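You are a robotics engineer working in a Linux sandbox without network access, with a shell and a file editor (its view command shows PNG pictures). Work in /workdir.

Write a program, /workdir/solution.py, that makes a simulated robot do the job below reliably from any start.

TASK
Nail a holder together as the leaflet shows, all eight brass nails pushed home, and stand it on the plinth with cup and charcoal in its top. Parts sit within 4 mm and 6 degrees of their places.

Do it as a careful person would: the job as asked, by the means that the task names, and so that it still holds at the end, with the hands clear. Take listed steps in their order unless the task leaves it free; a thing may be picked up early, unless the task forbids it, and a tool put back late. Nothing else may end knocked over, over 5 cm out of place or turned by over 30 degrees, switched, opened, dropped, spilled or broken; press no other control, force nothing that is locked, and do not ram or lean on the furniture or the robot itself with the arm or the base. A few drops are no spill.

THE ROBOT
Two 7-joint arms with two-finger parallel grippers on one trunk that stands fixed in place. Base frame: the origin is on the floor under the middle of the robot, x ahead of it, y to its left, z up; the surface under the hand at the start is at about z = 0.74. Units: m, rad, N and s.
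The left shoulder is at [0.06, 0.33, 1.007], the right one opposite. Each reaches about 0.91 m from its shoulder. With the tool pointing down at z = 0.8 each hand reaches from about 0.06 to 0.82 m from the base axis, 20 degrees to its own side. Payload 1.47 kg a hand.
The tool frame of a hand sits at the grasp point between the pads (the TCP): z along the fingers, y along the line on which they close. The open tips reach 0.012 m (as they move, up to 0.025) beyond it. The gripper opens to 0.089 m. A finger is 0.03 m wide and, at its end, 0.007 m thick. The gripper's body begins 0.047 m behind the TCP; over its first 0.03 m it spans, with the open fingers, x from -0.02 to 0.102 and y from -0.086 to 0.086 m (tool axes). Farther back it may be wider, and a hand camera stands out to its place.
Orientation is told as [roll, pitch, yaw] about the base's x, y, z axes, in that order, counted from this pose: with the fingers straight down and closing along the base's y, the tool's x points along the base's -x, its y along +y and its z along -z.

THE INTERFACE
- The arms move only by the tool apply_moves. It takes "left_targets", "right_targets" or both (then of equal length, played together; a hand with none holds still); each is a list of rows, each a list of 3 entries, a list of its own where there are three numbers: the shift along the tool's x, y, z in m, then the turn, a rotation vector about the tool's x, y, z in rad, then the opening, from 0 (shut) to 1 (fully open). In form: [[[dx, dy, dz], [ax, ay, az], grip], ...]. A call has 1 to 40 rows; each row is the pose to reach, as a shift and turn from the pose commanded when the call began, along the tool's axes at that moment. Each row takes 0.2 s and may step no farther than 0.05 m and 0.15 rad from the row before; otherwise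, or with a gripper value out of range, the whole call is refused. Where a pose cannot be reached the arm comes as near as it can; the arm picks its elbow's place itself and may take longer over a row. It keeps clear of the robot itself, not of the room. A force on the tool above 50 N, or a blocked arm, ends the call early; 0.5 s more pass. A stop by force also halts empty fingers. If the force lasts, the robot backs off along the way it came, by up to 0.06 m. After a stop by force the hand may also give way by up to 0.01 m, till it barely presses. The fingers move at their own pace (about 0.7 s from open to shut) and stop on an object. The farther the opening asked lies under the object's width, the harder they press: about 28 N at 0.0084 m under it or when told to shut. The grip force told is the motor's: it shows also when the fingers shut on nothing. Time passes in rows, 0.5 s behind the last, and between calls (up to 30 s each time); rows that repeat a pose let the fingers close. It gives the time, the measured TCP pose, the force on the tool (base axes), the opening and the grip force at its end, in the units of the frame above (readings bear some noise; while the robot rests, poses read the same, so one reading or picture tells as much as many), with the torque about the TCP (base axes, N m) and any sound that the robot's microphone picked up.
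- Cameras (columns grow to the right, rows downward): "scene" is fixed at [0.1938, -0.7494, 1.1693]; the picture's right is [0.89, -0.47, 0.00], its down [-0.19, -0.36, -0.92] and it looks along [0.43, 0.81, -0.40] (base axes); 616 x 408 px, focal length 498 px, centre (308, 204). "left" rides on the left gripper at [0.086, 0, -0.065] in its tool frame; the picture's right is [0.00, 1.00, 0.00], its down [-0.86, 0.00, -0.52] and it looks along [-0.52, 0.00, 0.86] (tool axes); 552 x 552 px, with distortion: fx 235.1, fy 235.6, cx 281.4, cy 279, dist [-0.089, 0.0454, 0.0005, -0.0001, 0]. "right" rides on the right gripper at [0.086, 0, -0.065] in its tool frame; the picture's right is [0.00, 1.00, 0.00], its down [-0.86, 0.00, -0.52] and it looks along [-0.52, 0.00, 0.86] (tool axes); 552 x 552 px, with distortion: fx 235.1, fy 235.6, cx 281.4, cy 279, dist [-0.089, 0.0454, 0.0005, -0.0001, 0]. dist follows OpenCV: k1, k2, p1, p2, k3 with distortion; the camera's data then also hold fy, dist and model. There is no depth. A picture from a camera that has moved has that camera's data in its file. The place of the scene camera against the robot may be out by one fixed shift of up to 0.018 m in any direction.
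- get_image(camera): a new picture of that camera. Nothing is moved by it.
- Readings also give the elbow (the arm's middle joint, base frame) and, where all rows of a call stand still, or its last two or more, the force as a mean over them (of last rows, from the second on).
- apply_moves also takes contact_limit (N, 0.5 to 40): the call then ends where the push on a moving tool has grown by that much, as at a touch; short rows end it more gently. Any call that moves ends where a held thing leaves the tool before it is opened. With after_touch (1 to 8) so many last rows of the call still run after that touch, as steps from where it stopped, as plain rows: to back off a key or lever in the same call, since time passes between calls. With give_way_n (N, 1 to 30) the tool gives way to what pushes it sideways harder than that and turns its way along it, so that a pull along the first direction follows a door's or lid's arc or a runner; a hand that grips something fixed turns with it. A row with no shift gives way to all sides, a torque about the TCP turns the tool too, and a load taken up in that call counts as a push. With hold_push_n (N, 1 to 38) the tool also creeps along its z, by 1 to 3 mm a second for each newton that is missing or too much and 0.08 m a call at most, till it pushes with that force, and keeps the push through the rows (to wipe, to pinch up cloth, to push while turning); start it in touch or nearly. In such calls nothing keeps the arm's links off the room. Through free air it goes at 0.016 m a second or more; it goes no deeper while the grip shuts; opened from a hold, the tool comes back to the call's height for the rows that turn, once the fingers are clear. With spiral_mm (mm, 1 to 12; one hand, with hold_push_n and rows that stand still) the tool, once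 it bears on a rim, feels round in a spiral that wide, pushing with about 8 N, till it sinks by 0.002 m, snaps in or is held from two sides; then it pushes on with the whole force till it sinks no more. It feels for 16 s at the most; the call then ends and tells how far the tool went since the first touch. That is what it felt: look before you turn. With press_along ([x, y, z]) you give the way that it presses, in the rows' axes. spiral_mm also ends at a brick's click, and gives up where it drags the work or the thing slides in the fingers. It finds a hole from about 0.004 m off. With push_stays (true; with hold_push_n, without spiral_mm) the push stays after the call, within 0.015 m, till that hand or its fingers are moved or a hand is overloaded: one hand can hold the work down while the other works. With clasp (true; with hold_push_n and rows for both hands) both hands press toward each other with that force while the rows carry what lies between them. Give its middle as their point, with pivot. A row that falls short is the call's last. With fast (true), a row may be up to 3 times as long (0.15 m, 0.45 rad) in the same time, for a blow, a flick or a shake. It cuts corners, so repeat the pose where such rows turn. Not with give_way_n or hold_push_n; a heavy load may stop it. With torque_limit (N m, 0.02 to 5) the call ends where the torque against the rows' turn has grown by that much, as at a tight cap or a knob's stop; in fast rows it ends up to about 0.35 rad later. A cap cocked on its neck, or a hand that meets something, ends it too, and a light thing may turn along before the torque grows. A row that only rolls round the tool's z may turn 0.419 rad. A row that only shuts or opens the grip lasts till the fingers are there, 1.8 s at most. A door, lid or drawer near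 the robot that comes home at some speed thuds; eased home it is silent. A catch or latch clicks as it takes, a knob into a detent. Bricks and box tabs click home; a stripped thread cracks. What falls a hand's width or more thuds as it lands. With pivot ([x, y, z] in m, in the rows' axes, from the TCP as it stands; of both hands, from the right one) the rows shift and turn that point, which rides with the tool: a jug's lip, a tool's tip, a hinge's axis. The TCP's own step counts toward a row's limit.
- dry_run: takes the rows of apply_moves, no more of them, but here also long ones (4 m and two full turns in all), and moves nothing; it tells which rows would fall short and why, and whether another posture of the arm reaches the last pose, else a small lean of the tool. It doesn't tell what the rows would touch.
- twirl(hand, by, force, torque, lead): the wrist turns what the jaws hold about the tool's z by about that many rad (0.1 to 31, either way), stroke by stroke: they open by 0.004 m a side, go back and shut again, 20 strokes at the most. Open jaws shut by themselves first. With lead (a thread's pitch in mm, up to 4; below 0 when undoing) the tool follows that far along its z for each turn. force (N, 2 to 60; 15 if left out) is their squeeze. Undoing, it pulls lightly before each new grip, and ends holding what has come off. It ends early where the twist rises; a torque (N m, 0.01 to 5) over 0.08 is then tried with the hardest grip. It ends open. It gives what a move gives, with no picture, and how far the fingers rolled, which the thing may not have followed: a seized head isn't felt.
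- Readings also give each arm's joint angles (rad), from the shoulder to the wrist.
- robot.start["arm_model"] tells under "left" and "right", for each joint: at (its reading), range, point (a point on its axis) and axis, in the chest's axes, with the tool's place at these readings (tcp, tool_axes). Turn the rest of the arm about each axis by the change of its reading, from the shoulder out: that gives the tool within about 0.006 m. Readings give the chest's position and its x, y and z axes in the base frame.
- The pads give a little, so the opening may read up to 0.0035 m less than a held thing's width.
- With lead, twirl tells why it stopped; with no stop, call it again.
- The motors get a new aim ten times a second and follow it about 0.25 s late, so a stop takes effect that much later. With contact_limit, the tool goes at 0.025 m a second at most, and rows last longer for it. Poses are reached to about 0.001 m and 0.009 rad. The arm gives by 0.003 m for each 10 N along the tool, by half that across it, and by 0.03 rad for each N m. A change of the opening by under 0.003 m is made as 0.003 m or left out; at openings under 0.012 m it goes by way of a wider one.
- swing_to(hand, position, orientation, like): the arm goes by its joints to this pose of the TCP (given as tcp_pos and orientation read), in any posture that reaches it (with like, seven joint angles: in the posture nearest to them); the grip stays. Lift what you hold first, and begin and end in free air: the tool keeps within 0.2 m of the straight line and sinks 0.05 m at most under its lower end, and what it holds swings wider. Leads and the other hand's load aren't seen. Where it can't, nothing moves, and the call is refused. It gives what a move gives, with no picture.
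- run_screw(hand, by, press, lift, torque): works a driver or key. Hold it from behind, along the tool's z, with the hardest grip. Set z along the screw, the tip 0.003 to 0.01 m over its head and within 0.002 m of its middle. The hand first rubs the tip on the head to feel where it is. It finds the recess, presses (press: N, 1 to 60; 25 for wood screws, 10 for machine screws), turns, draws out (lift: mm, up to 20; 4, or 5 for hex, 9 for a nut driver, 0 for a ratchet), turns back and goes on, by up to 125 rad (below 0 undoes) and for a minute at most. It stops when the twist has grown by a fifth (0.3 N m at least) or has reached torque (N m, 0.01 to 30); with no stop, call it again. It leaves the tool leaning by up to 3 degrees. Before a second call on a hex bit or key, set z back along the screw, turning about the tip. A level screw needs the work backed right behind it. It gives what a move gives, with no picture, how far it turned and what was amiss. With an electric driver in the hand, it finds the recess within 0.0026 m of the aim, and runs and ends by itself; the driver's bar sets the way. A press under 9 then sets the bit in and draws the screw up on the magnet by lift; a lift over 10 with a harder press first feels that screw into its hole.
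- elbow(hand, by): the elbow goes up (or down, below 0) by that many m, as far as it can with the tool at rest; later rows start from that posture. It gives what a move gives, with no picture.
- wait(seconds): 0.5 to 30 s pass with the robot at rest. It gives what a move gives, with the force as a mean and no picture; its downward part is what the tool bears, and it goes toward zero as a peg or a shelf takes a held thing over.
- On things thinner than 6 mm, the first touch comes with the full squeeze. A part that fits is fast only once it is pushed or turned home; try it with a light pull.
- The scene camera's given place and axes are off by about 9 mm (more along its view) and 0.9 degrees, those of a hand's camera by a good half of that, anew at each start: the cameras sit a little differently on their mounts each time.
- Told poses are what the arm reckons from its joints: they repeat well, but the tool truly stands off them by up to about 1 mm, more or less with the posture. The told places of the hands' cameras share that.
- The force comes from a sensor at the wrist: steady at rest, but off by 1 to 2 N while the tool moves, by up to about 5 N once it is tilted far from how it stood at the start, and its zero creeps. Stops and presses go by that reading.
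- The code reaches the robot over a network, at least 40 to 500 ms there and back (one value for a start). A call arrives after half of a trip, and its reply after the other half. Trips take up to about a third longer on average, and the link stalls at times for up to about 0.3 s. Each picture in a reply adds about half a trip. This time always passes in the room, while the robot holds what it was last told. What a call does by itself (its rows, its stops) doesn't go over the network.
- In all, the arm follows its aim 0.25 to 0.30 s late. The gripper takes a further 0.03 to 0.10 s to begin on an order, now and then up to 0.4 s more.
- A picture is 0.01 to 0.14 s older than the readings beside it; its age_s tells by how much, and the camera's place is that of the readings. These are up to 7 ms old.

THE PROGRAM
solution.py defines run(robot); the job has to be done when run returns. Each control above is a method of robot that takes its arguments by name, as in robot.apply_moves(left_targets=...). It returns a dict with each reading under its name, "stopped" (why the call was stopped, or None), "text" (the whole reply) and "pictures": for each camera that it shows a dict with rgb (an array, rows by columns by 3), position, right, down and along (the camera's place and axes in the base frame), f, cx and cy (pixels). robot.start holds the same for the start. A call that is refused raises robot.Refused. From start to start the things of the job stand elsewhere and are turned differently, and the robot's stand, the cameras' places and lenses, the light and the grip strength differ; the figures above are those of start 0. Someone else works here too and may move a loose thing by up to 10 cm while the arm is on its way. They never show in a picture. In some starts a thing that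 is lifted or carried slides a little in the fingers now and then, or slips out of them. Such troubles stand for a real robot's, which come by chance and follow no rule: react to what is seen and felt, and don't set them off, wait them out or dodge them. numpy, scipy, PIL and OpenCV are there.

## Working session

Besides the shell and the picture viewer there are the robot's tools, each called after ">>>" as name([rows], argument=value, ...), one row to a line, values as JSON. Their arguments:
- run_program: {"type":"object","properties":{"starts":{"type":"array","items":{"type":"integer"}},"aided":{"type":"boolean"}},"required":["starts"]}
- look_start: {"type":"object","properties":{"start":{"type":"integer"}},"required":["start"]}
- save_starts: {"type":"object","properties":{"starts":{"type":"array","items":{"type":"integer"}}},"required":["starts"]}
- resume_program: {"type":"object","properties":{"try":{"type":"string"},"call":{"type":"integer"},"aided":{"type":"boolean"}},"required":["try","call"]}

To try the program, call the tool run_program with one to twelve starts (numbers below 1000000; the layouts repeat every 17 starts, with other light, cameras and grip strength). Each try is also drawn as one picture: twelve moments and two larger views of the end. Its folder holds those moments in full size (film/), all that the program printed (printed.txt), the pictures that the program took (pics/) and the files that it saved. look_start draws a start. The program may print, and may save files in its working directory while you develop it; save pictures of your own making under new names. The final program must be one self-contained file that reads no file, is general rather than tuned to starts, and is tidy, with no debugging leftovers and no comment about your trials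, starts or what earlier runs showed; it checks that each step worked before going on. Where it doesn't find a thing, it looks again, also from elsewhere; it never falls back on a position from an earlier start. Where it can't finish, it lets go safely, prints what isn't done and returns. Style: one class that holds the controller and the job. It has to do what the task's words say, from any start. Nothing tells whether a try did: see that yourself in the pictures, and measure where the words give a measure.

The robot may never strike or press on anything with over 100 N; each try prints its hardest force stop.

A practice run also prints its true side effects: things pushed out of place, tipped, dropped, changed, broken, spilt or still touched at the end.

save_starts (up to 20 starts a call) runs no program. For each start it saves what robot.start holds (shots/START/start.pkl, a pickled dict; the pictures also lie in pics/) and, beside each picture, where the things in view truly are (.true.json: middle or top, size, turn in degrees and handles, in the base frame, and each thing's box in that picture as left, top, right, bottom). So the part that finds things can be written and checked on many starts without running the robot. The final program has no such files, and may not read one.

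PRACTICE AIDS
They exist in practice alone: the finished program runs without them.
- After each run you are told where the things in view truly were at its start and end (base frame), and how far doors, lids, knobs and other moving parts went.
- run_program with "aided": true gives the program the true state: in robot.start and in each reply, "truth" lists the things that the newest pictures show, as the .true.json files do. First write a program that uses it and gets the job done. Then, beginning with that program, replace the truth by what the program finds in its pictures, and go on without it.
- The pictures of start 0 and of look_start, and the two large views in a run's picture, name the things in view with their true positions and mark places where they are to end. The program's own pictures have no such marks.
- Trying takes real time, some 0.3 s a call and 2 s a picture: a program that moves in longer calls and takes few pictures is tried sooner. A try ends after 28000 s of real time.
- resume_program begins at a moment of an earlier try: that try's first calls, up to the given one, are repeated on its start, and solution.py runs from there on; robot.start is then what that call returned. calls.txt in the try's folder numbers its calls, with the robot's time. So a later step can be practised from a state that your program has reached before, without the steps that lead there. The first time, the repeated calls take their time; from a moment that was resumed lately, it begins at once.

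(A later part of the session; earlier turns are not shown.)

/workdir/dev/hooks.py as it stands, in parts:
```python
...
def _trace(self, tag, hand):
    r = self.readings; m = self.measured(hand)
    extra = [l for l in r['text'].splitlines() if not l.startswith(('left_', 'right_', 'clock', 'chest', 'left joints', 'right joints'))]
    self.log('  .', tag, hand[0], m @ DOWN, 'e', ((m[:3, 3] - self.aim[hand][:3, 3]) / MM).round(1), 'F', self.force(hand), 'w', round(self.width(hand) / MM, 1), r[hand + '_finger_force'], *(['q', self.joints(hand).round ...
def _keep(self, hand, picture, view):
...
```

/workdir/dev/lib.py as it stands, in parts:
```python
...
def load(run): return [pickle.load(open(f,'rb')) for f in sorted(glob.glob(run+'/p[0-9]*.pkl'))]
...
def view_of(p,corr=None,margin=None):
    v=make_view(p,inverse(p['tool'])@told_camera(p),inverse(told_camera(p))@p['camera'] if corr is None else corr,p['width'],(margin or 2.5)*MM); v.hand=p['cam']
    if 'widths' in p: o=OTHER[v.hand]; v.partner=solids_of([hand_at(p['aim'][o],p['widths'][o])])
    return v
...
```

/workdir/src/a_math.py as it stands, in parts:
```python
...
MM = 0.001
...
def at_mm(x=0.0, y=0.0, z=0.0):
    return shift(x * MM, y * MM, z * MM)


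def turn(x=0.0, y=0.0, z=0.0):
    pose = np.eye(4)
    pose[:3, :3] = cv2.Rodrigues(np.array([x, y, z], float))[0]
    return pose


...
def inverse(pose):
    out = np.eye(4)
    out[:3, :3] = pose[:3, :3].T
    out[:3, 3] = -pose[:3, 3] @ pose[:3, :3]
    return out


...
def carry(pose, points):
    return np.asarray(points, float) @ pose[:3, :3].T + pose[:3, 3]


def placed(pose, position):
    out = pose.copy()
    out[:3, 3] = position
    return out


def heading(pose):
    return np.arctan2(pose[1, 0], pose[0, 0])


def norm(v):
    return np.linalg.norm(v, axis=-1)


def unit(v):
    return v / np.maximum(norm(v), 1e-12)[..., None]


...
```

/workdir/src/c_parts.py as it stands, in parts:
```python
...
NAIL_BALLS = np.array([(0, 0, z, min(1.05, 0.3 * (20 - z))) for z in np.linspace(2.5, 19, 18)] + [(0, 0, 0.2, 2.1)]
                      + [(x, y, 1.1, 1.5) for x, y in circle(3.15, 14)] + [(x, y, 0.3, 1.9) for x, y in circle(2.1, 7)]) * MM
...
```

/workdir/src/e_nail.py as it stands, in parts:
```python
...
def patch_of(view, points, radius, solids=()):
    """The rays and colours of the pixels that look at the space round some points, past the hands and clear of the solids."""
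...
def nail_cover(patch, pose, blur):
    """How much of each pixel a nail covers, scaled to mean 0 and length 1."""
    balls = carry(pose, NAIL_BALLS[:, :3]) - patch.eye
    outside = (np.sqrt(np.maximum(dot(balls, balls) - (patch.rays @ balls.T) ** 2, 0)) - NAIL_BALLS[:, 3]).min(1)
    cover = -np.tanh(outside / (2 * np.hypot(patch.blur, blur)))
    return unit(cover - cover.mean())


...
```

```bash
cd /workdir && dev/L 024_start24 292 333 150 | grep -v refit; cat dev/nails.py; python3 dev/nails.py 400 4 024_start24:55,56,59,60 024_start27:56,57,58; python3 - <<'EOF'
exec(open('/workdir/dev/lib.py').read())
for run,ii in (('024_start24',(54,55,56,59,60,61)),('024_start27',(55,56,57,58))):
    for i in ii:
        p=pickle.load(open('/workdir/runs/%s/p%03d.pkl'%(run,i),'rb'))
        for t in p['truth']:
            if 'dome' in t['name'] and norm(t['centre']-p['tool'][:3,3])<0.07: print(run,i,p['name'],(carry(inverse(p['tool']),t['centre'])/MM).round(1),t['centre'],t.get('tilt'),t['yaw'])
            if 'panel' in t['name'] and 'drilled' in t['name'] and i in(56,58,59): print('      ',t['name'],t['centre'],t['yaw'],t.get('tilt'))
EOF
```

```text
#292 678s move l <[440.2 -232.5 835.1] [45 15.4 -155]> e [0.1 -0.6 0.3] F [-1.5 -1.7 1.4] w 15.5 0.1
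#293 681s move l <[453.8 -248.2 815] [45 15.4 -155]> e [0.2 0.1 -0] F [-1.5 -1.7 1.2] w 15.5 0
#294 683s move l <[453.8 -248.1 814.9] [45 15.4 -155]> e [0.2 0.2 -0.1] F [-1.8 -1.6 1.4] w 8.8 28.1
#295 684s move r <[476.4 -286.9 799.1] [20.9 43 -50.5]> e [0.1 0.2 0.4] F [1 -2.5 -1.1] w 8 0.2
#296 686s move r <[486 -337.8 846.7] [20.9 42.9 -50.6]> e [0.4 -0.4 0.2] F [0.9 -2.5 -1.2] w 8 0
#297 690s swing l <[463.3 -198.6 871.6] [18.1 12 -173.1]> e [0 0.5 0.2] F [-0.7 -0.7 0.3] w 8.8 27.9 q [0.9 0.5 -0 1.7 0 0.5 1]
#298 691s swing l <[431.2 -81.2 904.9] [-0.1 3.5 179.9]> e [0.4 0.7 0.1] F [0 -0.1 0.1] w 8.8 27.6 q [0.9 0.3 -0 1.8 -0 1 0.9]
#299 692s move l <[430.6 -81.8 884.4] [-0.1 3.6 179.9]> e [-0.2 0.1 -0.4] F [-0.1 -0.2 0] w 8.8 28
#300 692s pic 54 l set_nail<nail
#301 695s move l <[424.6 -82.5 884.5] [-2.4 3.6 179.8]> e [0.5 0.5 0.2] F [0 0 -0.3] w 8.8 28
#302 700s move l <[425 -83.3 874.1] [-2.3 3.6 179.8]> e [-0.2 -0.3 7.7] F [-0.1 -0.2 0.3] w 8.8 28.2 stopped in row 22 (left hand): CONTACT
#303 701s move l <[424.2 -90.1 882.2] [-2.3 3.6 179.8]> e [-0.5 -0.1 0.1] F [0.1 0.2 -0.3] w 8.8 27.9
#304 701s pic 55 l set_nail<nail
#304 701s hole [-0.4981 0.3015 -0.0305] 0.3317
#304 701s in hand <[7.2 -1 20.2] [-0 -3.2 -90]> nominal <[0 0 20.6] [0 0 -90]>
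#305 704s move l <[423.7 -91 876.6] [-3.4 3.7 179.7]> e [0.4 0.1 -0.4] F [0.3 -0.3 -0.3] w 8.8 28.1
#306 706s move l <[423.7 -91.5 873.9] [-3.4 3.6 179.7]> e [-0.1 -0.5 4.9] F [0.1 -0.2 0.3] w 8.8 28.6 stopped in row 9 (left hand): CONTACT
#307 707s move l <[423.6 -91.6 877] [-3.4 3.6 179.7]> e [0.3 -0.5 0] F [0.2 -0.1 -0.4] w 8.8 27.7
#308 708s move l <[422.8 -90.7 876.3] [-3.3 7.4 179.7]> e [0.8 0.3 -0] F [0.5 -0.2 -0.5] w 8.8 27.9
#309 711s move l <[422.2 -91.6 873.8] [-3.4 7.4 179.7]> e [-0.3 -0.6 5.5] F [0.4 -0.2 0.2] w 8.8 28.3 stopped in row 8 (left hand): CONTACT
#310 712s move l <[422 -91.6 875.9] [-3.4 7.4 179.7]> e [0 -0.6 -0.4] F [0.1 -0.2 0] w 8.8 27.7
#311 713s move l <[425 -91.2 877.5] [-3.5 -0.5 -179.9]> e [0.3 -0.1 -0] F [-0.1 -0.2 -0.6] w 8.8 27.4
#312 716s move l <[425.1 -91.3 874] [-3.5 -0.4 -179.9]> e [-0.1 -0.2 4.5] F [0.3 0 -0.1] w 8.8 28.4 stopped in row 9 (left hand): CONTACT
#313 717s move l <[425.2 -91.4 877.2] [-3.5 -0.4 -179.9]> e [0.5 -0.3 -0.3] F [0.2 0.4 -0.8] w 8.8 28.6
#314 719s move l <[421.2 -90.5 875.5] [-3.3 11.3 179.3]> e [0.5 0.5 -0.1] F [0.3 -0.4 -0.7] w 8.8 27.8
#315 721s move l <[421.2 -91.5 873.6] [-3.3 11.2 179.3]> e [0.1 -0.5 6] F [0.6 -0.4 0.2] w 8.8 28.3 stopped in row 7 (left hand): CONTACT
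#316 722s move l <[421.1 -91.4 875.4] [-3.3 11.2 179.3]> e [0.4 -0.4 -0.2] F [0.4 -0.4 -0.3] w 8.8 27.7
#317 724s move l <[426.3 -92 877.9] [-3.1 -4.3 -179.7]> e [0.1 -0.9 -0] F [0.3 0.6 0] w 8.8 27.5
#318 726s move l <[426.2 -91.9 873.7] [-3.1 -4.3 -179.7]> e [-0.4 -0.8 3.7] F [0.5 0.3 0.2] w 8.8 27.6 stopped in row 10 (left hand): CONTACT
#319 728s move l <[425.9 -91.3 877.9] [-3.1 -4.3 -179.7]> e [-0.3 -0.2 -0] F [0.2 0.4 -0.4] w 8.8 28
#320 729s move l <[419.7 -90.7 874.3] [-3.3 15.7 179]> e [0.3 0.2 -0.5] F [0.2 -0.7 -0.2] w 8.8 28
#321 732s move l <[419.4 -90.9 873] [-3.4 15.5 179.1]> e [-0.5 0 6.2] F [0.5 -0.6 0] w 8.8 27.8 stopped in row 7 (left hand): CONTACT
#322 733s move l <[419.5 -91.2 874.5] [-3.3 15.5 179.1]> e [0.1 -0.3 -0.3] F [0.4 -1 -0.1] w 8.8 28
#323 735s move l <[427.5 -91.7 878.6] [-3.3 -8.5 -179.7]> e [-0.1 -0.6 0.3] F [0.3 0.8 -0.1] w 8.8 27.7
#324 738s move l <[428.1 -91.1 873.3] [-3.3 -8.5 -179.7]> e [-0 0 3] F [0.2 0.4 0.3] w 8.8 28.1 stopped in row 11 (left hand): CONTACT
#325 739s move l <[428.1 -90.7 878.1] [-3.3 -8.5 -179.7]> e [0.5 0.4 -0.2] F [-0.1 0.8 -0.5] w 8.8 28.3
#326 741s move l <[418.9 -90.6 873.5] [-3.7 19.5 178.9]> e [0.7 0.3 -0.4] F [0.2 -1 -0.4] w 8.8 27.9
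#327 744s move l <[419.7 -91.4 866.1] [-3.7 19.5 178.9]> e [1 -0.5 0.2] F [1.4 -1 0.3] w 8.8 27.9
#328 749s move l <[421.1 -93.8 862.4] [-3.2 19.9 179.1]> e [1.5 -2.9 10.5] F [-0.1 0.3 14.6] w 9.2 28.4
#328 749s pushed to [-2.9651 2.3016 8.5472] [-0.1 0.3 14.6] lean -16
#329 751s move l <[420.3 -92.9 863] [-3.2 19.8 179.1]> e [0.7 -2 11.1] F [0.3 0.1 1.3] w 15.2 0.1
#330 753s move l <[418.2 -90.9 878.2] [-3.4 19.3 179]> e [0.3 -0 -0.7] F [0.8 -0.5 -0.3] w 15.5 0.1
#331 754s move l <[430.9 -89.5 882.2] [0.1 3.5 179.4]> e [0.6 -0.5 0.4] F [0.1 0 -0.3] w 15.5 0.1
#332 756s move l <[430.6 -89.5 882.1] [0.1 3.5 179.4]> e [0.3 -0.5 0.3] F [0.1 0 -0.5] w 0 22.3
#333 763s move l <[433.5 -95.2 860.4] [0.2 4.8 179.7]> e [0.4 -6.3 23.5] F [-8.4 3.6 34] w 0 22.4 heard: snap
#333 763s pressed to 1.4619 [-8.4 3.6 34] True
exec(open('/workdir/dev/lib.py').read())
# nails.py size cols run... : crops of every hand-over (near) and set_nail picture
S=int(sys.argv[1]); ims=[]; lab=[]
for r in sys.argv[3:]:
    r,_,only=r.partition(':')
    for f in sorted(glob.glob('/workdir/runs/%s/p[0-9]*.pkl'%r)):
        if only and str(int(f[-7:-4])) not in only.split(','): continue
        p=pickle.load(open(f,'rb'))
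        if only or p['name'].startswith('set_nail'):
            v=view_of(p); h=p['cam'] if p['load'][p['cam']] else OTHER[p['cam']]
            c=carry(p['aim'][h]@p['load'][h][1],[0,0,0.008]) if p['load'][h] else carry(p['aim'][p['cam']],[0,0,.06])
            ims.append(overlay(v,[],S,window=[*project(v,c),float(os.environ.get('H',17))*MM/norm(c-v.camera[:3,3])*v.focal[0]],gamma=0.7)); lab.append(r[9:]+':'+str(int(f[-7:-4]))+' #%d'%p['call'])
sheet(ims,int(sys.argv[2]),labels=lab)
024_start24 54 set_nail<nail [-0.2  0.3 29.2] [0.432, -0.082, 0.855] 3 -88.0
024_start24 55 set_nail<nail [-0.3  0.1 29.9] [0.426, -0.089, 0.852] 4 -88.0
       drilled side panel [0.484, -0.086, 0.803] 176.0 79
       drilled side panel [0.484, -0.017, 0.802] -175.0 90
       drilled keyhole panel [0.486, -0.048, 0.839] 176.0 5
       drilled keyhole panel [0.484, -0.055, 0.77] -180.0 176
024_start24 56 take<fetch [12.9 -2.8 62.4] [0.282, -0.205, 0.744] 90 149.0
       drilled side panel [0.484, -0.086, 0.803] 176.0 80
       drilled side panel [0.483, -0.017, 0.802] -175.0 90
       drilled keyhole panel [0.486, -0.048, 0.839] 176.0 5
       drilled keyhole panel [0.484, -0.054, 0.77] -180.0 176
024_start24 59 set_nail<nail [-0.1 50.3 47.5] [0.433, -0.079, 0.837] 13 -67.0
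024_start24 59 set_nail<nail [ 0.1 -0.7 29.5] [0.432, -0.028, 0.855] 4 -91.0
024_start24 60 set_nail<nail [ 0.1  0.  29.8] [0.433, -0.022, 0.859] 4 -91.0
024_start24 61 nail<persist [ 7.2  1.7 54.4] [0.441, -0.013, 0.836] 4 -93.0
024_start27 55 hand_over<fetch [-0.4 -0.1 58.6] [0.424, -0.143, 0.832] 23 -123.0
       drilled side panel [0.584, -0.092, 0.802] 175.0 90
       drilled side panel [0.583, -0.018, 0.802] -176.0 90
       drilled keyhole panel [0.583, -0.055, 0.834] -180.0 4
       drilled keyhole panel [0.584, -0.055, 0.769] 180.0 176
024_start27 56 set_nail<nail [ 1.7 -0.3 29.3] [0.532, -0.081, 0.856] 3 -111.0
024_start27 57 set_nail<nail [ 1.5 -0.2 29.2] [0.533, -0.089, 0.853] 3 -110.0
       drilled side panel [0.584, -0.086, 0.803] 176.0 80
       drilled side panel [0.583, -0.017, 0.802] -175.0 90
       drilled keyhole panel [0.576, -0.047, 0.838] 177.0 5
       drilled keyhole panel [0.584, -0.055, 0.77] 180.0 176
024_start27 58 nail<persist [-6.5 -5.  29.8] [0.523, -0.079, 0.837] 14 -124.0
```

View /workdir/tmp/m.png

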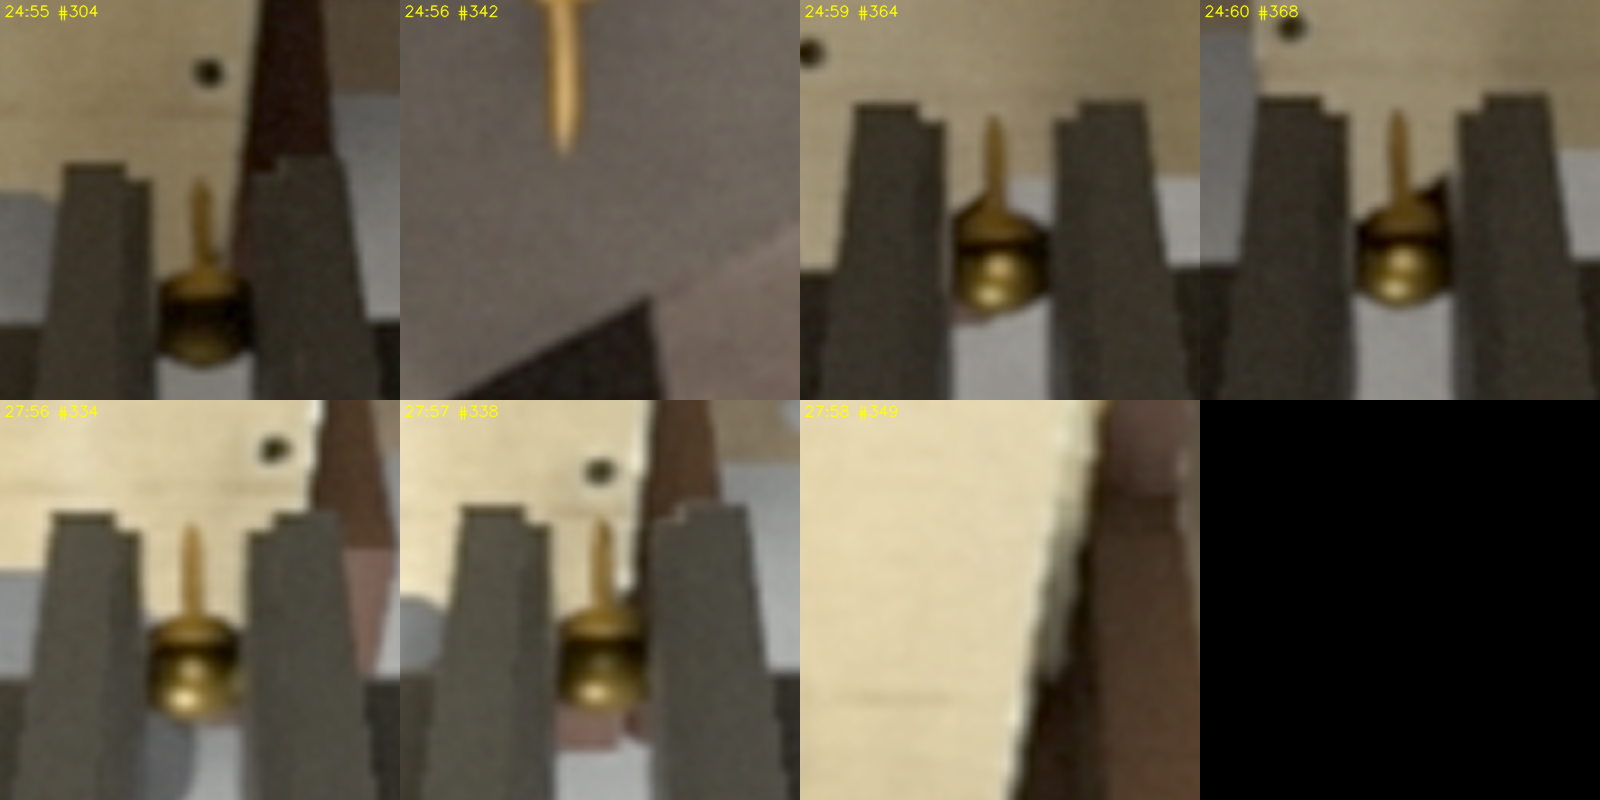

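```bash
cd /workdir && for s in 18 24 27 30; do echo $s; grep -B1 -A1 "pressed to" runs/024_start$s/log.txt | grep -v "^--\|STATE" | sed 's/stopped in row \([0-9]*\).*CONTACT/stop\1/; s/the force on the tool changed by as much as was asked/C/; s/; the commanded.*got//; s/w 0 2[0-9.]*//; s/ [0-9]*s   \. move//' | awk '/pressed/{printf " H=%.1f |", $5; getline; print " then", $(NF-7),$(NF-6),$(NF-5),$(NF-4); next}{printf "%s",$0}' | cut -c1-200; done
```

```text
18
#114 l <[534.8 210.7 863.4] [0.1 3.8 -179.9]> e [1.9 -0.6 26.4] F [-1.2 0.7 3.7]  heard: snap stop31 H=4.2 | then e [-0.3 -0.2 -1.8]
#152 l <[535 277.6 863.4] [0.1 3.8 -179.7]> e [1.9 -0.7 26.9] F [-1.5 -0.2 3.4]  heard: snap stop29 H=4.8 | then e [-0.8 0.1 -0.9]
#192 l <[635 202.3 869.9] [0.2 4.2 180]> e [2.5 -0.6 26.7] F [-1.3 0.1 3.2]  heard: snap stop34 H=4.5 | then e [-0.3 -0.8 -1.8]
#316 l <[635.1 286.9 869.7] [0.3 4.4 -179.7]> e [3.3 0.1 26.8] F [-0.4 -0.9 3.1]  heard: snap stop34 H=4.6 | then e [-0 -0.5 -1.7]
#450 l <[533.7 59 862.6] [-0.2 -4.2 0.1]> e [1.3 -2.4 25.7] F [-0.3 0.7 3.6]  heard: snap stop33 H=3.6 | then e [0.2 -0.2 -1.2]
#567 l <[532.8 128.5 862.5] [1.2 3.6 -164.7]> e [-0.5 -0.1 25.7] F [-1.2 0 4.8]  heard: snap stop31 H=3.7 | then e [-0.3 0.1 -1.6]
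#912 r <[634.3 54.5 868.1] [0.9 -4.6 0.2]> e [1.3 2.2 25.4] F [-11.4 -7.9 29.5]  heard: snap H=3.2 | then e [-0.9 -1.1 -25]
24
#116 l <[433.9 58.3 863.5] [-0.1 -4.1 -0.2]> e [1 -3 26.5] F [-0.7 0 2.9]  heard: snap stop28 H=4.4 | then e [-0.6 0.5 -0.8]
#150 l <[433.8 126.7 863.7] [0.2 4.4 179.5]> e [1.6 -2.2 27] F [-1.1 0.2 3.9]  heard: snap stop28 H=4.9 | then e [-1 0.3 -1.3]
#187 l <[534 50.7 870.2] [0.4 4.3 180]> e [1.7 -2.7 27] F [-1.7 0.4 2.8]  heard: snap stop33 H=4.8 | then e [0 -0.2 -0.9]
#223 l <[535.4 135.3 870.3] [-0.2 -4 0]> e [2.9 -2 27.2] F [-1.1 -0.1 2.5]  heard: snap stop30 H=5.0 | then e [-1 0.1 -1.6]
#333 l <[433.5 -95.2 860.4] [0.2 4.8 179.7]> e [0.4 -6.3 23.5] F [-8.4 3.6 34]  heard: snap H=1.5 | then e [0.5 5.9 -22.9]
#376 l <[436 -14.3 870.7] [0.2 4.6 -179.9]> e [1.4 -2.9 31.6] F [-0.5 0.1 2.9]  stop27 H=9.4 | then e [-0.7 0.2 -0.9]
#432 l <[442 -11.6 855.7] [-1.3 -3.4 -3.5]> e [2.8 -0.2 12.5] F [-4.3 7 22.3]  H=-9.6 | then e [-0.2 -0 0.2]
27
#113 l <[530.6 59.4 862.9] [0 -3.8 -0.3]> e [-1.2 -1.1 25.4] F [-2.2 0.6 3.3]  heard: snap stop31 H=3.4 | then e [0.4 -0.2 -1.3]
#154 l <[530.8 127.4 862.7] [0 3.4 179.7]> e [-1 -1.1 25.4] F [-1.8 0.5 4.1]  heard: snap stop30 H=3.4 | then e [-0.5 -0.1 -0.8]
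#192 l <[630.8 52.1 868.8] [0.1 3.7 180]> e [-0.6 -0.4 25.4] F [-0.9 0.1 3.2]  heard: snap stop34 H=3.4 | then e [-0.3 -0 -1.4]
#248 l <[630.9 136.1 869.1] [-1.1 -3.4 15]> e [-0.1 -1 25.9] F [-1.7 0 2.6]  heard: snap stop33 H=3.9 | then e [0.1 -0.2 -1]
#346 l <[531.8 -94.1 859.5] [0.4 4.2 179.6]> e [0.6 -5.1 22.3] F [-8.5 2 28.5]  H=0.3 | then e [-0.1 5.3 -21.9]
#617 r <[528.1 -76.9 850.9] [-4.6 3.6 177.1]> e [-0.1 4.6 11.2] F [-7.4 1.2 19.9]  H=-11.1 | then e [0.2 0.2 -0.3]
30
#112 l <[532.5 261.4 863.3] [0 3.5 -179.8]> e [-0.3 -0 25.8] F [-1.1 -0.3 3.5]  heard: snap stop29 H=3.8 | then e [0.6 0.4 -1.1]
#153 l <[532.4 328.2 863] [0.9 3.5 -164.8]> e [-0 -0.5 25.9] F [-1.7 -0.3 4.5]  heard: snap stop29 H=3.9 | then e [-0.1 0.2 -0.6]
#190 l <[631.6 252.8 869.6] [0 3.3 -179.9]> e [-0.4 -0.1 26.3] F [-2 0.5 3.8]  heard: snap stop32 H=4.3 | then e [0.2 0.5 -1.9]
#227 l <[631.7 337.1 869.5] [0.2 3.6 -179.9]> e [-1.1 -0.1 25.3] F [-1.5 -0.3 3.8]  heard: snap stop32 H=3.3 | then e [-0.1 0.3 -1.8]
#340 l <[532.1 106.2 871.6] [0.8 4 179.7]> e [0.2 -4.8 33.8] F [-1.7 0.9 4.5]  stop25 H=11.7 | then e [-0.3 0.4 -1.5]
#347 l <[531.3 110.1 870.4] [0.5 3.3 -180]> e [-0.6 -0.9 32.6] F [-1.8 -0.1 3.9]  stop25 H=10.5 | then e [-0.2 0.1 -0.9]
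#354 l <[531 110.2 869.7] [0.5 3.6 -179.9]> e [-0.9 -0.8 31.9] F [-1 -0.1 3.6]  stop25 H=9.9 | then e [-0 -0 -1.5]
#361 l <[531.3 110.5 868] [0.2 3.7 180]> e [-0.6 -0.5 30.2] F [-0.6 -0.1 4.1]  stop26 H=8.2 | then e [-0.7 0.1 -1.5]
#368 l <[531.6 110.1 862.7] [0.3 3.7 -179.9]> e [-0.3 -0.9 24.9] F [-0.7 -0.2 4.6]  heard: snap stop31 H=2.8 | then -1.7] F [0.2 -0.3
#417 l <[531.8 178.6 862.6] [0.6 3.7 -179.9]> e [-1 0.3 26.2] F [-1.1 0.4 4.5]  heard: snap stop30 H=4.2 | then e [-0.3 0.3 -1.2]
#466 l <[631.4 102.6 868.6] [0.6 3.6 -179.9]> e [-1 -0.3 25.4] F [-1.7 0.6 4.5]  heard: snap stop32 H=3.4 | then e [-0.2 0.2 -1.6]
#549 l <[632 186.6 868.8] [-1.1 -3.4 15.5]> e [-0.5 -0.3 26.2] F [-2 0.6 4.1]  heard: snap stop32 H=4.1 | then e [-0.2 0.2 -1.7]
```

```bash
cd /workdir && grep -h "short\|stopped" runs/02[034]*/log.txt | grep -v "as much as was asked\|CONTACT" | sed 's/.* w [0-9.]* [0-9.]* //' | cut -c1-220 | sed 's/[0-9]\+/N/g' | sort | uniq -c | sort -rn | head; cat > dev/t_inhand.py <<'EOF'
exec(open('/workdir/dev/lib.py').read())
rng=np.random.default_rng(0)
def crit(p,pose,blur):
    c=nail_cover(p,pose,blur); return c@unit(p.yellow-p.yellow.mean()), norm(c@p.colours)
for run in sys.argv[1:]:
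    for f in sorted(glob.glob('/workdir/runs/%s/p[0-9]*.pkl'%run)):
        p=pickle.load(open(f,'rb'))
        if not p['name'].startswith('set_nail') or not p['truth']: continue
        v=view_of(p); T=[carry(inverse(p['tool']),t['centre'])/MM for t in p['truth'] if 'dome' in t['name']]; T=[t for t in T if norm(t-(0,0,29))<15]
        L=p['load'][p['cam']][1].copy()
        if not T or abs(L[0,2])>.05: continue
        L=placed(turn(z=heading(L)),(0,0,T[0][2]*MM-0.0088))
        pose=p['tool']@L; patch=patch_of(v,carry(pose,NAIL_BALLS[:,:3]),11*MM)
        xs=np.arange(-10,10.1,.5); C=np.array([max((crit(patch,p['tool']@at_mm(x,y)@L,.6*MM) for y in(-.6,0,.6)),key=lambda c:c[0]*c[1]) for x in xs])
        e=[xs[c.argmax()]-T[0][0] for c in (C[:,0],C[:,1],C[:,0]*C[:,1])]
        print(run[4:],f[-7:-4],np.round(e,1),C.max(0).round(2),'<<<' if max(map(abs,e))>1.6 else '')
EOF
dev/T dev/t_inhand.py 024_start18 024_start24 023_start18 023_start24 -- 024_start27 024_start30 023_start27 > tmp/o.txt; wc -l tmp/o.txt; grep "<<<" tmp/o.txt
```

```text
      3 stopped in row N (right hand): the held thing left the tool; the commanded pose is now the measured one
      2 stops so far: N, the hardest at N N stopped in row N (right hand): the force on the tool passed its limit at N N (the readings are from after the stop); the commanded pose is now the measured one
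      2 stopped in row N (left hand): the held thing left the tool; the commanded pose is now the measured one
      1 stops so far: N, the hardest at N N stopped in row N (right hand): the held thing left the tool; the commanded pose is now the measured one
      1 q [N.N N.N N.N N.N N.N N.N -N.N] stopped (left hand): the held thing left the tool; the commanded pose is now the measured one
      1 q [N.N N.N -N N.N N.N N.N N.N] heard: thud stopped (right hand): the held thing left the tool; the commanded pose is now the measured one
      1 q [N.N -N N.N N -N N.N N.N] stopped (left hand): the held thing left the tool; the commanded pose is now the measured one
      1 q [-N.N N.N N.N N.N N.N N.N -N.N] heard: thud stopped (left hand): the held thing left the tool; the commanded pose is now the measured one
      1 q [-N.N N.N N.N N.N -N.N N.N -N.N] heard: thud stopped (left hand): the held thing left the tool; the commanded pose is now the measured one
77 tmp/o.txt
start24 054 [7.2 0.2 0.7] [0.51 0.8 ] <<<
start24 055 [ 6.3 -0.2  0.3] [0.56 0.72] <<<
start27 035 [-2.2 -1.7 -1.7] [0.87 0.89] <<<
start27 036 [-1.9 -1.9 -1.9] [0.85 0.9 ] <<<
start27 043 [2.  1.5 1.5] [0.8  0.83] <<<
start27 056 [-1.2 -1.7 -1.7] [0.77 0.87] <<<
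```

```bash
cd /workdir && dev/L 024_start18 193 204 170; dev/G 024_start18 205 228; dev/L 024_start18 229 263 170 | grep -v swing
```

```text
#193 403s move l <[629 202.2 893.3] [0.1 3.6 180]> e [-0.3 -0.8 -1.8] F [0 -0.3 -0.6] w 0 22.9
#193 403s === STATE 193 after push nail 3 home in keyhole panel 1
#193 403s === STEP push nail 4 home in keyhole panel 1
#193 403s aside nail 3 right 4.6395 366
#194 414s move r <[716.5 -278.6 885.9] [-20.8 -43 129.7]> e [0.1 -0.4 -0.1] F [0.1 0.1 -0.3] w 88.9 0.1
#195 416s swing l <[419.4 169.4 960.1] [-0.1 0.1 -179.9]> e [-0.6 -0.6 0.1] F [-0.1 -0.3 0.1] w 0 22.9 q [0.4 -0.2 0 2.3 -0 1.1 0.4]
#196 419s swing r <[682.2 -193.3 896.7] [-23.9 -19.4 149.5]> e [-0.2 0.3 -0.1] F [0.2 -0.1 -0.5] w 88.9 0.1 q [-0.2 0.7 0.3 1.4 0.4 1.1 0.5]
#197 421s swing r <[656 -7.4 884.2] [0.2 20.2 -151.7]> e [0.2 -0.4 0.2] F [0.1 -0.3 0] w 88.9 0.1 q [0.4 0.6 0.1 1.6 -0.1 0.6 0]
#198 422s move r <[655.8 -6.7 869.5] [0.1 20.2 -151.8]> e [-0 0.3 0.5] F [0 -0.1 -0.6] w 88.9 0
#199 422s pic 37 r take<set_aside
#199 422s refit nail 3 0.9332 <[651.6 -8.7 744.7] [90 -0.1 -92.1]> by [-1.2624 -0.061 0.2133] [-0.0781 -0.0466 -0.1998] True
#200 423s move r <[654.2 -6.8 868.8] [0.1 20.2 -152.1]> e [-0.3 0.3 -0.4] F [0 -0.2 -0.2] w 15.7 0.2
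#201 429s move r <[654.5 -7.7 768.5] [0.1 20.1 -152.1]> e [-0 -0.6 2.8] F [0.2 0.1 -0.1] w 15.7 0 stopped in row 13 (right hand): CONTACT
#202 431s move r <[654.5 -7.7 768.4] [0.1 20.2 -152.1]> e [-0 -0.6 -0.1] F [0.4 0 -0.2] w 0 20.3
#203 432s move r <[654.5 -7.7 768.5] [0.1 20.2 -152.1]> e [-0 -0.6 0] F [0.2 0.1 0] w 14.7 0
#203 432s TROUBLE the right hand missed the nail 3 
#203 432s === STATE 203 trouble
#204 438s move r <[654.8 -6.9 893.6] [0.1 20.2 -152.1]> e [0.3 0.2 0.1] F [-0.1 -0.5 -0.4] w 14.7 0
#229 480s pic 45 r look<looks_at
#229 480s fallen nail 0.2224 [609.117 -16.6787 744.5] 0.8864 <[610.4 -17.8 744.5] [-159.8 90 0]>
#229 480s fetch nail 6 left 2.0 g427 right 1.0 g24 left 0.0 g0
#232 491s move l <[450.9 60.4 821.5] [0 -0 148.2]> e [0.3 0.1 0.1] F [0.3 -0.4 0] w 88.9 0.1
#233 491s pic 46 l take<fetch
#233 491s refit nail 6 0.9426 <[459.8 55.4 744.4] [90 0 57.7]> by [-0.5322 1.2257 -0.1027] [-0.0057 0.0016 -0.3638] True
#234 493s move l <[450.3 62 821.6] [0 -0 147.9]> e [0.2 0.4 0.3] F [0.4 -0.3 -0.1] w 15.7 0.1
#235 497s move l <[450.5 61.7 765.3] [0 -0 147.9]> e [0.4 0.1 2.5] F [0.2 -0.1 0.3] w 15.7 0.2 stopped in row 11 (left hand): CONTACT
#236 498s move l <[450.4 61.7 765.3] [0 -0 147.9]> e [0.3 0.1 0] F [0.2 -0.3 -0.1] w 8.8 28.1
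#237 501s move l <[449.9 62.2 806.2] [0 -0 147.9]> e [-0.2 0.6 -0.1] F [0.3 -0.3 -0.3] w 8.8 28.3
#238 503s move r <[420 -300.3 960.3] [0.1 -0 -134.8]> e [0 -0.3 0.3] F [0.8 0.5 -0.3] w 13.6 0
#239 504s move l <[427 78 817.7] [0 -0 147.9]> e [-0.3 0.8 -0.3] F [0.2 -0.2 -0.3] w 8.8 28
#243 513s pic 47 r hand_over<fetch
#244 515s move r <[411.4 -25.9 857.5] [69.9 -2 -1.1]> e [-0.3 -0 0.2] F [0.9 -0.4 -0.5] w 13.6 0.1
#245 515s pic 48 r hand_over<fetch
#245 515s refit nail 6 0.3611 <[427.1 30.4 837.1] [53.6 -9.5 -19.5]> by [0.1375 0.4818 1.7219] [-17.9565 0.1826 1.0651] True
#245 515s TROUBLE the nail 6 isn't to be seen in the left hand 
#245 515s === STATE 245 trouble
#246 519s move r <[409 -101.1 884.8] [69.9 -2 -1.1]> e [-0.3 -0.1 0.1] F [0.6 -0.1 -0.5] w 13.6 0
#248 524s fetch nail 6 left 0.0 g427 right 1.0 g22 left 0.2 g1
#251 534s move r <[487.8 35 897.6] [45 -1.4 0.3]> e [0.3 0.1 0.3] F [0.4 -0.1 -0.4] w 13.6 0.1
#252 534s pic 49 r hand_over<fetch
#253 536s move r <[412.5 55.4 874.3] [45 -1.5 0.2]> e [-0.4 -0.4 -0.1] F [0.8 -0.1 -0.2] w 13.6 0.1
#254 536s pic 50 r hand_over<fetch
#254 536s refit nail 6 0.8813 <[401.8 98.8 832] [45.3 6.7 8.2]> by [0.3973 0.4777 2.3764] [-0.2229 -8.6551 -0.1651] True
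#255 538s move r <[404.5 53.4 877.9] [45.5 -7.4 -5.8]> e [0.1 -0.3 0.6] F [0.7 -0.4 -0.3] w 13.6 0.2
#256 540s move r <[409.4 73.3 857.2] [45.5 -7.4 -5.8]> e [0.2 -0.6 0.1] F [0.6 -0.6 0] w 13.6 0
#257 542s move r <[408.8 74.2 857.2] [45.5 -7.4 -5.7]> e [-0.4 0.3 0.1] F [0.4 -0.3 -0.2] w 2.1 23.8
#258 543s move l <[396.6 122.2 837.4] [17.8 42.2 116.7]> e [-0 0.9 0.2] F [1.8 -3 0.3] w 15.7 0
#259 545s move l <[395.8 170 886.9] [17.6 42.2 116.2]> e [0.2 -0.8 0.2] F [1.6 -3.1 0.3] w 15.7 0.1
#260 549s move l <[395.7 170.1 887] [17.6 42.2 116.2]> e [0.1 -0.7 0.3] F [1.7 -2.9 0.4] w 15.7 0
#262 552s wait r <[405.5 60.7 843.8] [51.7 -4.9 -5.7]> e [0 0 0] F [0.7 -0.2 -0.3] w 0 22.8
#262 552s TROUBLE the nail 6 slipped out of the right hand 
#262 552s === STATE 262 trouble
```

```bash
cd /workdir && dev/L 024_start18 261 261; H=25 python3 dev/nails.py 400 4 024_start18:37,47,48,50; cat > dev/nt.py <<'EOF'
exec(open('/workdir/dev/lib.py').read())
# nt.py run idx... : true nails near the tool
for i in map(int,sys.argv[2:]):
    p=pickle.load(open('/workdir/runs/%s/p%03d.pkl'%(sys.argv[1],i),'rb'))
    for t in p['truth']:
        if 'dome' in t['name'] and norm(t['centre']-p['tool'][:3,3])<float(os.environ.get('R',0.14)): print(i,p['name'],(carry(inverse(p['tool']),t['centre'])/MM).round(1),t['centre'],'tilt',t.get('tilt'),'yaw',t['yaw'])
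EOF
python3 dev/nt.py 024_start18 37 46 47 48 50; dev/G 024_start18 263 386 | grep -v "refit\|base\|hole\|in hand"; dev/L 024_start18 378 386 170
```

```text
#261 551s swing r <[407.2 58 842.5] [51.6 -4.9 -6]> e [-13.1 74.5 -46.3] F [1.2 -1.2 -0.9] w 0 22.8 q [0.8 0.2 -0 2.4 1.9 0.6 2.2] heard: thud stopped (right hand): the held thing left the tool
37 take<set_aside [-53.5  -5.9 114. ] [0.644, -0.007, 0.744] tilt 90 yaw 178.0
46 take<fetch [19.8 -1.1 77.7] [0.468, 0.051, 0.744] tilt 90 yaw -33.0
47 hand_over<fetch [ -34.  -124.7   31.5] [0.524, -0.069, 0.744] tilt 90 yaw -119.0
47 hand_over<fetch [64.1 -0.6 83.1] [0.424, 0.024, 0.839] tilt 108 yaw 94.0
48 hand_over<fetch [-11.   -0.4  53.5] [0.424, 0.024, 0.839] tilt 108 yaw 94.0
50 hand_over<fetch [ 9.4  0.9 53.7] [0.404, 0.094, 0.837] tilt 132 yaw 91.0
#281 584s fallen nail 0.16 [375 93.51 744.5] 0.94 <[375.2 94.7 744.5] [137.4 90 0]>
#281 584s fetch nail 4 right 1.1 g17 left 0.0 g0
#311 644s pushed to [-0.08 1.51 12.72] [-1.4 -1.2 8.8] lean 0
#316 656s pressed to 4.55 [-0.4 -0.9 3.1] True
#317 657s === STEP 
#317 657s === STEP turn it over into bay B
#317 657s fetch trough left 0.0 g1 right 0.1 g56
#342 712s refused 3 <[560.9 126.4 999.9] [-4.2 26.5 -69]> [0.42 0.76 0.30 0.95 0.26 1.39 -1.35]
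#343 722s refused 2 <[560.9 126.4 999.9] [-4.2 26.5 -69]> [0.42 0.76 0.30 0.95 0.26 1.39 -1.35]
#363 761s sits trough 0.74 <[0.9 -0.9 1.9] [0.1 0.7 0.1]>
#380 791s fetch fallen nail 9 left 11.8 g320 right 1.0 g23 left 0.0 g1
#386 810s TROUBLE the left hand met something 
#378 788s move l <[558.7 94.8 844.1] [-0.1 3.7 179.7]> e [0 -0.2 0.3] F [0.5 -0.6 0.3] w 88.9 0
#379 791s move l <[559.1 95 894.4] [-0.1 3.8 179.8]> e [0.4 0 0.6] F [0.4 -0.7 0] w 88.9 0.1
#380 791s pic 74 l place<persist
#380 791s base 0.7595 <[-0.4 0.2 -0.1] [0 -0 0.1]>
#380 791s sits keyhole panel 2 0.8622 <[0.3 -0.1 -0.1] [-0 0.1 -0.1]>
#380 791s === STATE 380 after lay keyhole panel 2 on
#380 791s === STEP push nail 1 home in keyhole panel 2
#380 791s fetch fallen nail 9 left 11.8 g320 right 1.0 g23 left 0.0 g1
#381 801s swing l <[622.4 -10.8 881.3] [-0.2 -0 -150.1]> e [0.3 0.2 -0.1] F [0.1 -0.8 0.1] w 88.9 0.1 q [0.6 0.7 -0 1.2 0 1.2 1.1]
#382 802s move l <[622.4 -10.8 866.1] [-0.1 -0 -150.2]> e [0.3 0.2 -0.3] F [0.4 -0.8 0.1] w 88.9 0.1
#383 802s pic 75 l take<fetch
#383 802s refit fallen nail 9 0.8951 <[609.9 -17.8 743.9] [90 0 -113.9]> by [-0.5128 -0.0733 -0.6325] [0.0067 -0.0546 -3.7875] True
#384 804s move l <[621.8 -12.3 865.5] [0 0.1 -153.7]> e [-0.2 -0.4 -0.2] F [0.2 -0.6 0.2] w 15.7 0.1
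#385 809s move l <[622.3 -12.5 774.4] [0 0 -153.7]> e [0.3 -0.6 12.2] F [0.2 -0.4 1] w 15.7 0.1 stopped in row 7 (left hand): CONTACT
#386 810s move l <[621.6 -11.7 865] [-0.1 0 -153.7]> e [-0.4 0.2 -0.7] F [0.3 -0.7 0] w 15.7 0
#386 810s TROUBLE the left hand met something 
#386 810s === STATE 386 trouble
```

View /workdir/tmp/m.png

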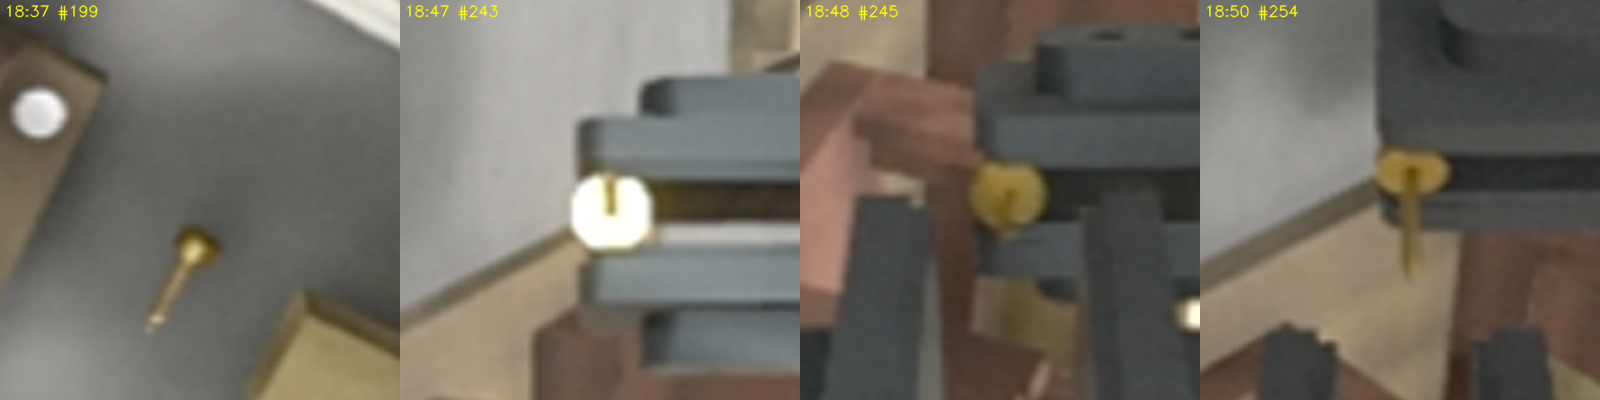

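```bash
cd /workdir && dev/G 024_start18 387 1200 125 | grep -v "base\|hole\|in hand\|push?\|pushed\|pressed" | sed 's/ [0-9]*s / /; s/fallen nail/fn/' | cut -c1-118
```

```text
#413 fn 0.22 [609.40 -16.84 744.5] 0.86 <[610.3 -17.4 744.5] [-164.2 90 0]>
#413 fetch nail 8 right 0.0 g15 left 0.0 g1
#416 refit nail 8 0.94 <[529.4 -318.3 744.3] [-147.9 90 -9.6]> by[0.63 1.13 -0.19] [-0.00 -0.01 3.41] True
#428 refit nail 8 0.87 <[413.9 16.8 889.1] [-159.4 43 104.4]> by[-0.81 0.49 1.38] [-0 0 0] True
#438 refit nail 8 0.83 <[531.5 68 864] [176.7 1 90.2]> by[-0.26 -0.08 -0.00] [0.78 -0 0] True
#442 refit nail 8 0.84 <[531.6 61.2 861.9] [176.6 0.4 90.2]> by[0.19 0.71 -0.00] [0.08 -0 -0] True
#451 fetch fn 11 left 9.5 g321 right 1.0 g23 left 0.0 g0
#455 refit fn 11 0.93 <[611.2 -16.7 744] [90 -0 -103.6]> by[0.95 0.71 -0.46] [-0.02 -0.03 2.23] True
#470 refit fn 11 0.88 <[428.1 29.2 835.5] [73 -5.2 -27.9]> by[1.10 0.86 2.67] [3.27 6.86 0.12] True
#474 TROUBLE the right hand missed the fn 11 
#478 fetch fn 11 left 0.0 g321 right 1.0 g22 left 0.4 g1
#484 refit fn 11 0.88 <[427.3 33.8 842.6] [100 -23.6 -51.3]> by[2.53 0.54 1.07] [-0.22 -23.86 0] True
#488 TROUBLE the right hand missed the fn 11 
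#491 fetch fn 11 left 0.0 g321 right 1.0 g23 left 0.2 g0
#494 TROUBLE the fn 11 slipped out of the left hand 
#519 fn 0.15 [505.61 17.00 744.5] 0.73 <[501.3 17.5 742] [-0 -0 3.8]>
#519 fetch fn 10 left 2.2 g421 right 1.0 g18 left 0.0 g1
#523 refit fn 10 0.95 <[375.4 95.2 744.4] [90 -0 -47]> by[0.16 0.50 -0.05] [-0.00 0.00 0.39] True
#533 refit fn 10 0.82 <[426.6 27.5 881.8] [48.4 -17.2 -15.9]> by[-0.00 -0.20 1.63] [0.56 -1.77 0] True
#545 refit fn 10 0.92 <[413.2 20.3 890.2] [86.3 19.4 14.2]> by[-0.34 0.15 -1.37] [-0 0 0] True
#555 refit fn 10 0.69 <[531.5 121.3 864.2] [-176.4 -2.2 -75.1]> by[0.50 0.16 -0.00] [-1.26 -0 0] True
#559 refit fn 10 0.66 <[531.9 128.8 861.7] [-176.6 -0.7 -74.8]> by[0.51 -0.09 -0.00] [0.28 -0 -0] True
#568 fetch fn 12 left 2.8 g21 right 0.2 g0
#574 refit fn 12 0.95 <[504.6 17.1 741.8] [-0 0 95.1]> by[3.25 -0.41 -0.20] [-0.01 -0.03 1.29] True
#578 TROUBLE the left hand missed the fn 12 
#604 fn 0.16 [501.10 19.61 744.5] 0.54 <[502.2 22.2 742] [0 -0 -1.1]>
#614 fn 0.09 [483.10 24.11 756.5] 0.16 <[483.7 25.8 756.5] [16.4 90 0]>
#621 fn 0.08 [592.60 81.11 842.37] 0.05 <[591.8 82.9 842.4] [-52.8 90 0]>
#630 fn 0.08 [667.60 24.11 756.5] 0.32 <[670.4 24.3 756.5] [174.9 90 0]>
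#675 fn 0.13 [504 19.42 744.5] 0.62 <[502.7 22.3 742] [0 -0 1.9]>
#678 refit fn 13 0.92 <[502 16 741.5] [0.1 -0 3.3]> by[-0.75 -6.30 -0.48] [0.05 -0.00 1.40] True
#707 fn 0.21 [499.98 20.01 756.5] 0.58 <[499.3 18.7 754] [-0 0 1.6]>
#718 fn 0.17 [499.98 18.51 744.5] 0.52 <[499.7 21.8 742] [0 -0 -1.1]>
#729 fn 0.08 [481.98 24.51 756.5] 0.26 <[482.5 25.4 756.5] [13.9 90 0]>
#744 fn 0.08 [666.48 23.01 756.5] 0.36 <[669.4 23.6 756.5] [159.1 90 0]>
#792 fn 0.22 [499.5 22.42 756.5] 0.62 <[499.7 19 754] [0 0 1.3]>
#792 fetch fn 14 right 1.0 g14 left 0.0 g1
#796 refit fn 14 0.33 <[501.4 27 754.1] [0 0 78]> by[1.72 7.99 0.14] [-0.01 0.02 1.65] True
#796 TROUBLE the fn 14 isn't where it was 
#820 fn 0.22 [499.17 20.01 756.5] 0.42 <[500.2 19 754] [-0 -0 -18.2]>
#830 fn 0.20 [499.17 18.51 744.5] 0.50 <[498.1 21 742] [0 0 1.9]>
#842 fn 0.09 [481.17 29.01 756.5] 0.15 <[481.7 29.4 756.5] [25.7 90 0]>
#849 fn 0.08 [427.17 -48.98 757.67] 0.29 <[428.2 -49.6 757.7] [63 90 0]>
#857 fn 0.07 [565.17 -29.48 744.5] 0.69 <[564.8 -33.6 744.5] [-3.6 90 0]>
#857 aside fn 15 right 11.19 597
#860 refit fn 15 0.77 <[569.4 -26.9 744.6] [90 -0 91.4]> by[4.59 6.75 0.05] [0.02 -0.00 -2.21] True
#860 TROUBLE the fn 15 lies otherwise than it seemed 
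#861 fetch nail 2 right 2.4 g405 left 1.0 g22 right 0.2 g1
#864 refit nail 2 0.95 <[528.4 -61 744.3] [90 0 -28.9]> by[0.06 1.63 -0.24] [-0.01 0.02 0.20] True
#870 refused 3 <[428.4 -12.2 878.2] [-16.6 51.8 -82.2]> [0.12 0.31 0.23 2.10 0.96 1.15 -2.10]
#877 refit nail 2 0.85 <[419.5 10.1 876.5] [43.5 -24.5 -170.7]> by[0.08 1.05 1.75] [2.83 -8.29 0.51] True
#890 refit nail 2 0.92 <[413.7 17.8 949.8] [63.1 49 165.7]> by[-0.60 0.44 -1.57] [-0 0 -0] True
#900 refit nail 2 0.80 <[632 61 871.4] [176.3 -10.3 90.9]> by[-0.13 -0.00 -0.02] [-10.11 -0 0] True
#904 refit nail 2 0.83 <[632.7 52.7 867.9] [176.3 0.9 90.1]> by[0.13 -0.31 -0.08] [1.26 -0 0] True
#920 refit fn 15 0.81 <[567.3 -25.3 744.9] [90 -0.1 87.9]> by[-2.13 1.52 0.33] [0.05 0.04 -3.44] True
#954 fn 0.19 [500.80 22.17 756.5] 0.56 <[499.9 19 754] [-0 0 1]>
#962 fn 0.10 [598.30 85.17 842.55] 0.09 <[600.3 93.4 842.6] [106.5 90 0]>
#974 fn 0.08 [667.30 22.17 756.5] 0.25 <[667 22.6 756.5] [178 90 0]>
#1021 fn 0.20 [499.5 20.92 756.5] 0.58 <[499.5 18.8 754] [0 0 -0.5]>
#1031 fn 0.14 [496.5 17.92 744.5] 0.78 <[501.4 18.3 742] [0 -0 -11.8]>
#1031 fetch fn 16 right 3.1 g20 left 0.0 g0
#1034 refit fn 16 0.39 <[498.2 20.9 741.7] [0 0 94.7]> by[-3.25 2.58 -0.34] [-0.04 0.00 1.48] True
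#1034 TROUBLE the fn 16 isn't where it was 
#1056 fn 0.17 [497.94 20.78 756.5] 0.59 <[499.6 18.8 754] [-0 -0 0.7]>
#1066 fn 0.16 [499.44 17.78 744.5] 0.80 <[495.1 16.1 744.5] [-17 90 0]>
#1069 refit fn 17 0.92 <[492.9 15 744.5] [60.5 90 70.9]> by[-2.25 -1.12 -0.02] [0.01 -0.00 -6.60] True
#1072 TROUBLE the right hand met something 
#1096 fn 0.21 [499.86 20.46 756.5] 0.60 <[499.2 19.6 754] [0 0 -1.9]>
#1096 fetch fn 18 right 1.0 g15 left 0.0 g0
#1100 refit fn 18 0 <[499.2 19.6 754] [0 -0 88.1]> by[0 0 0] [0 0 0] True
#1100 TROUBLE the fn 18 isn't where it was 
#1123 fn 0.20 [498.72 22.10 756.5] 0.60 <[499.2 19.5 754] [0 0 -0.9]>
#1123 fetch fn 19 right 1.4 g15 left 0.0 g0
#1126 refit fn 19 0 <[499.2 19.5 754] [0 -0 74.1]> by[0 0 0] [0 0 0] True
#1126 TROUBLE the fn 19 isn't where it was 
#1152 fn 0.20 [500.24 22.04 756.5] 0.64 <[499.3 19.8 754] [-0 -0 1.6]>
#1152 fetch fn 20 right 1.1 g17 left 0.0 g0
#1155 refit fn 20 0.92 <[499.5 20 754.1] [0 -0 92.7]> by[0.15 0.19 0.11] [0.00 0.03 1.04] True
#1159 TROUBLE the right hand missed the fn 20 
```

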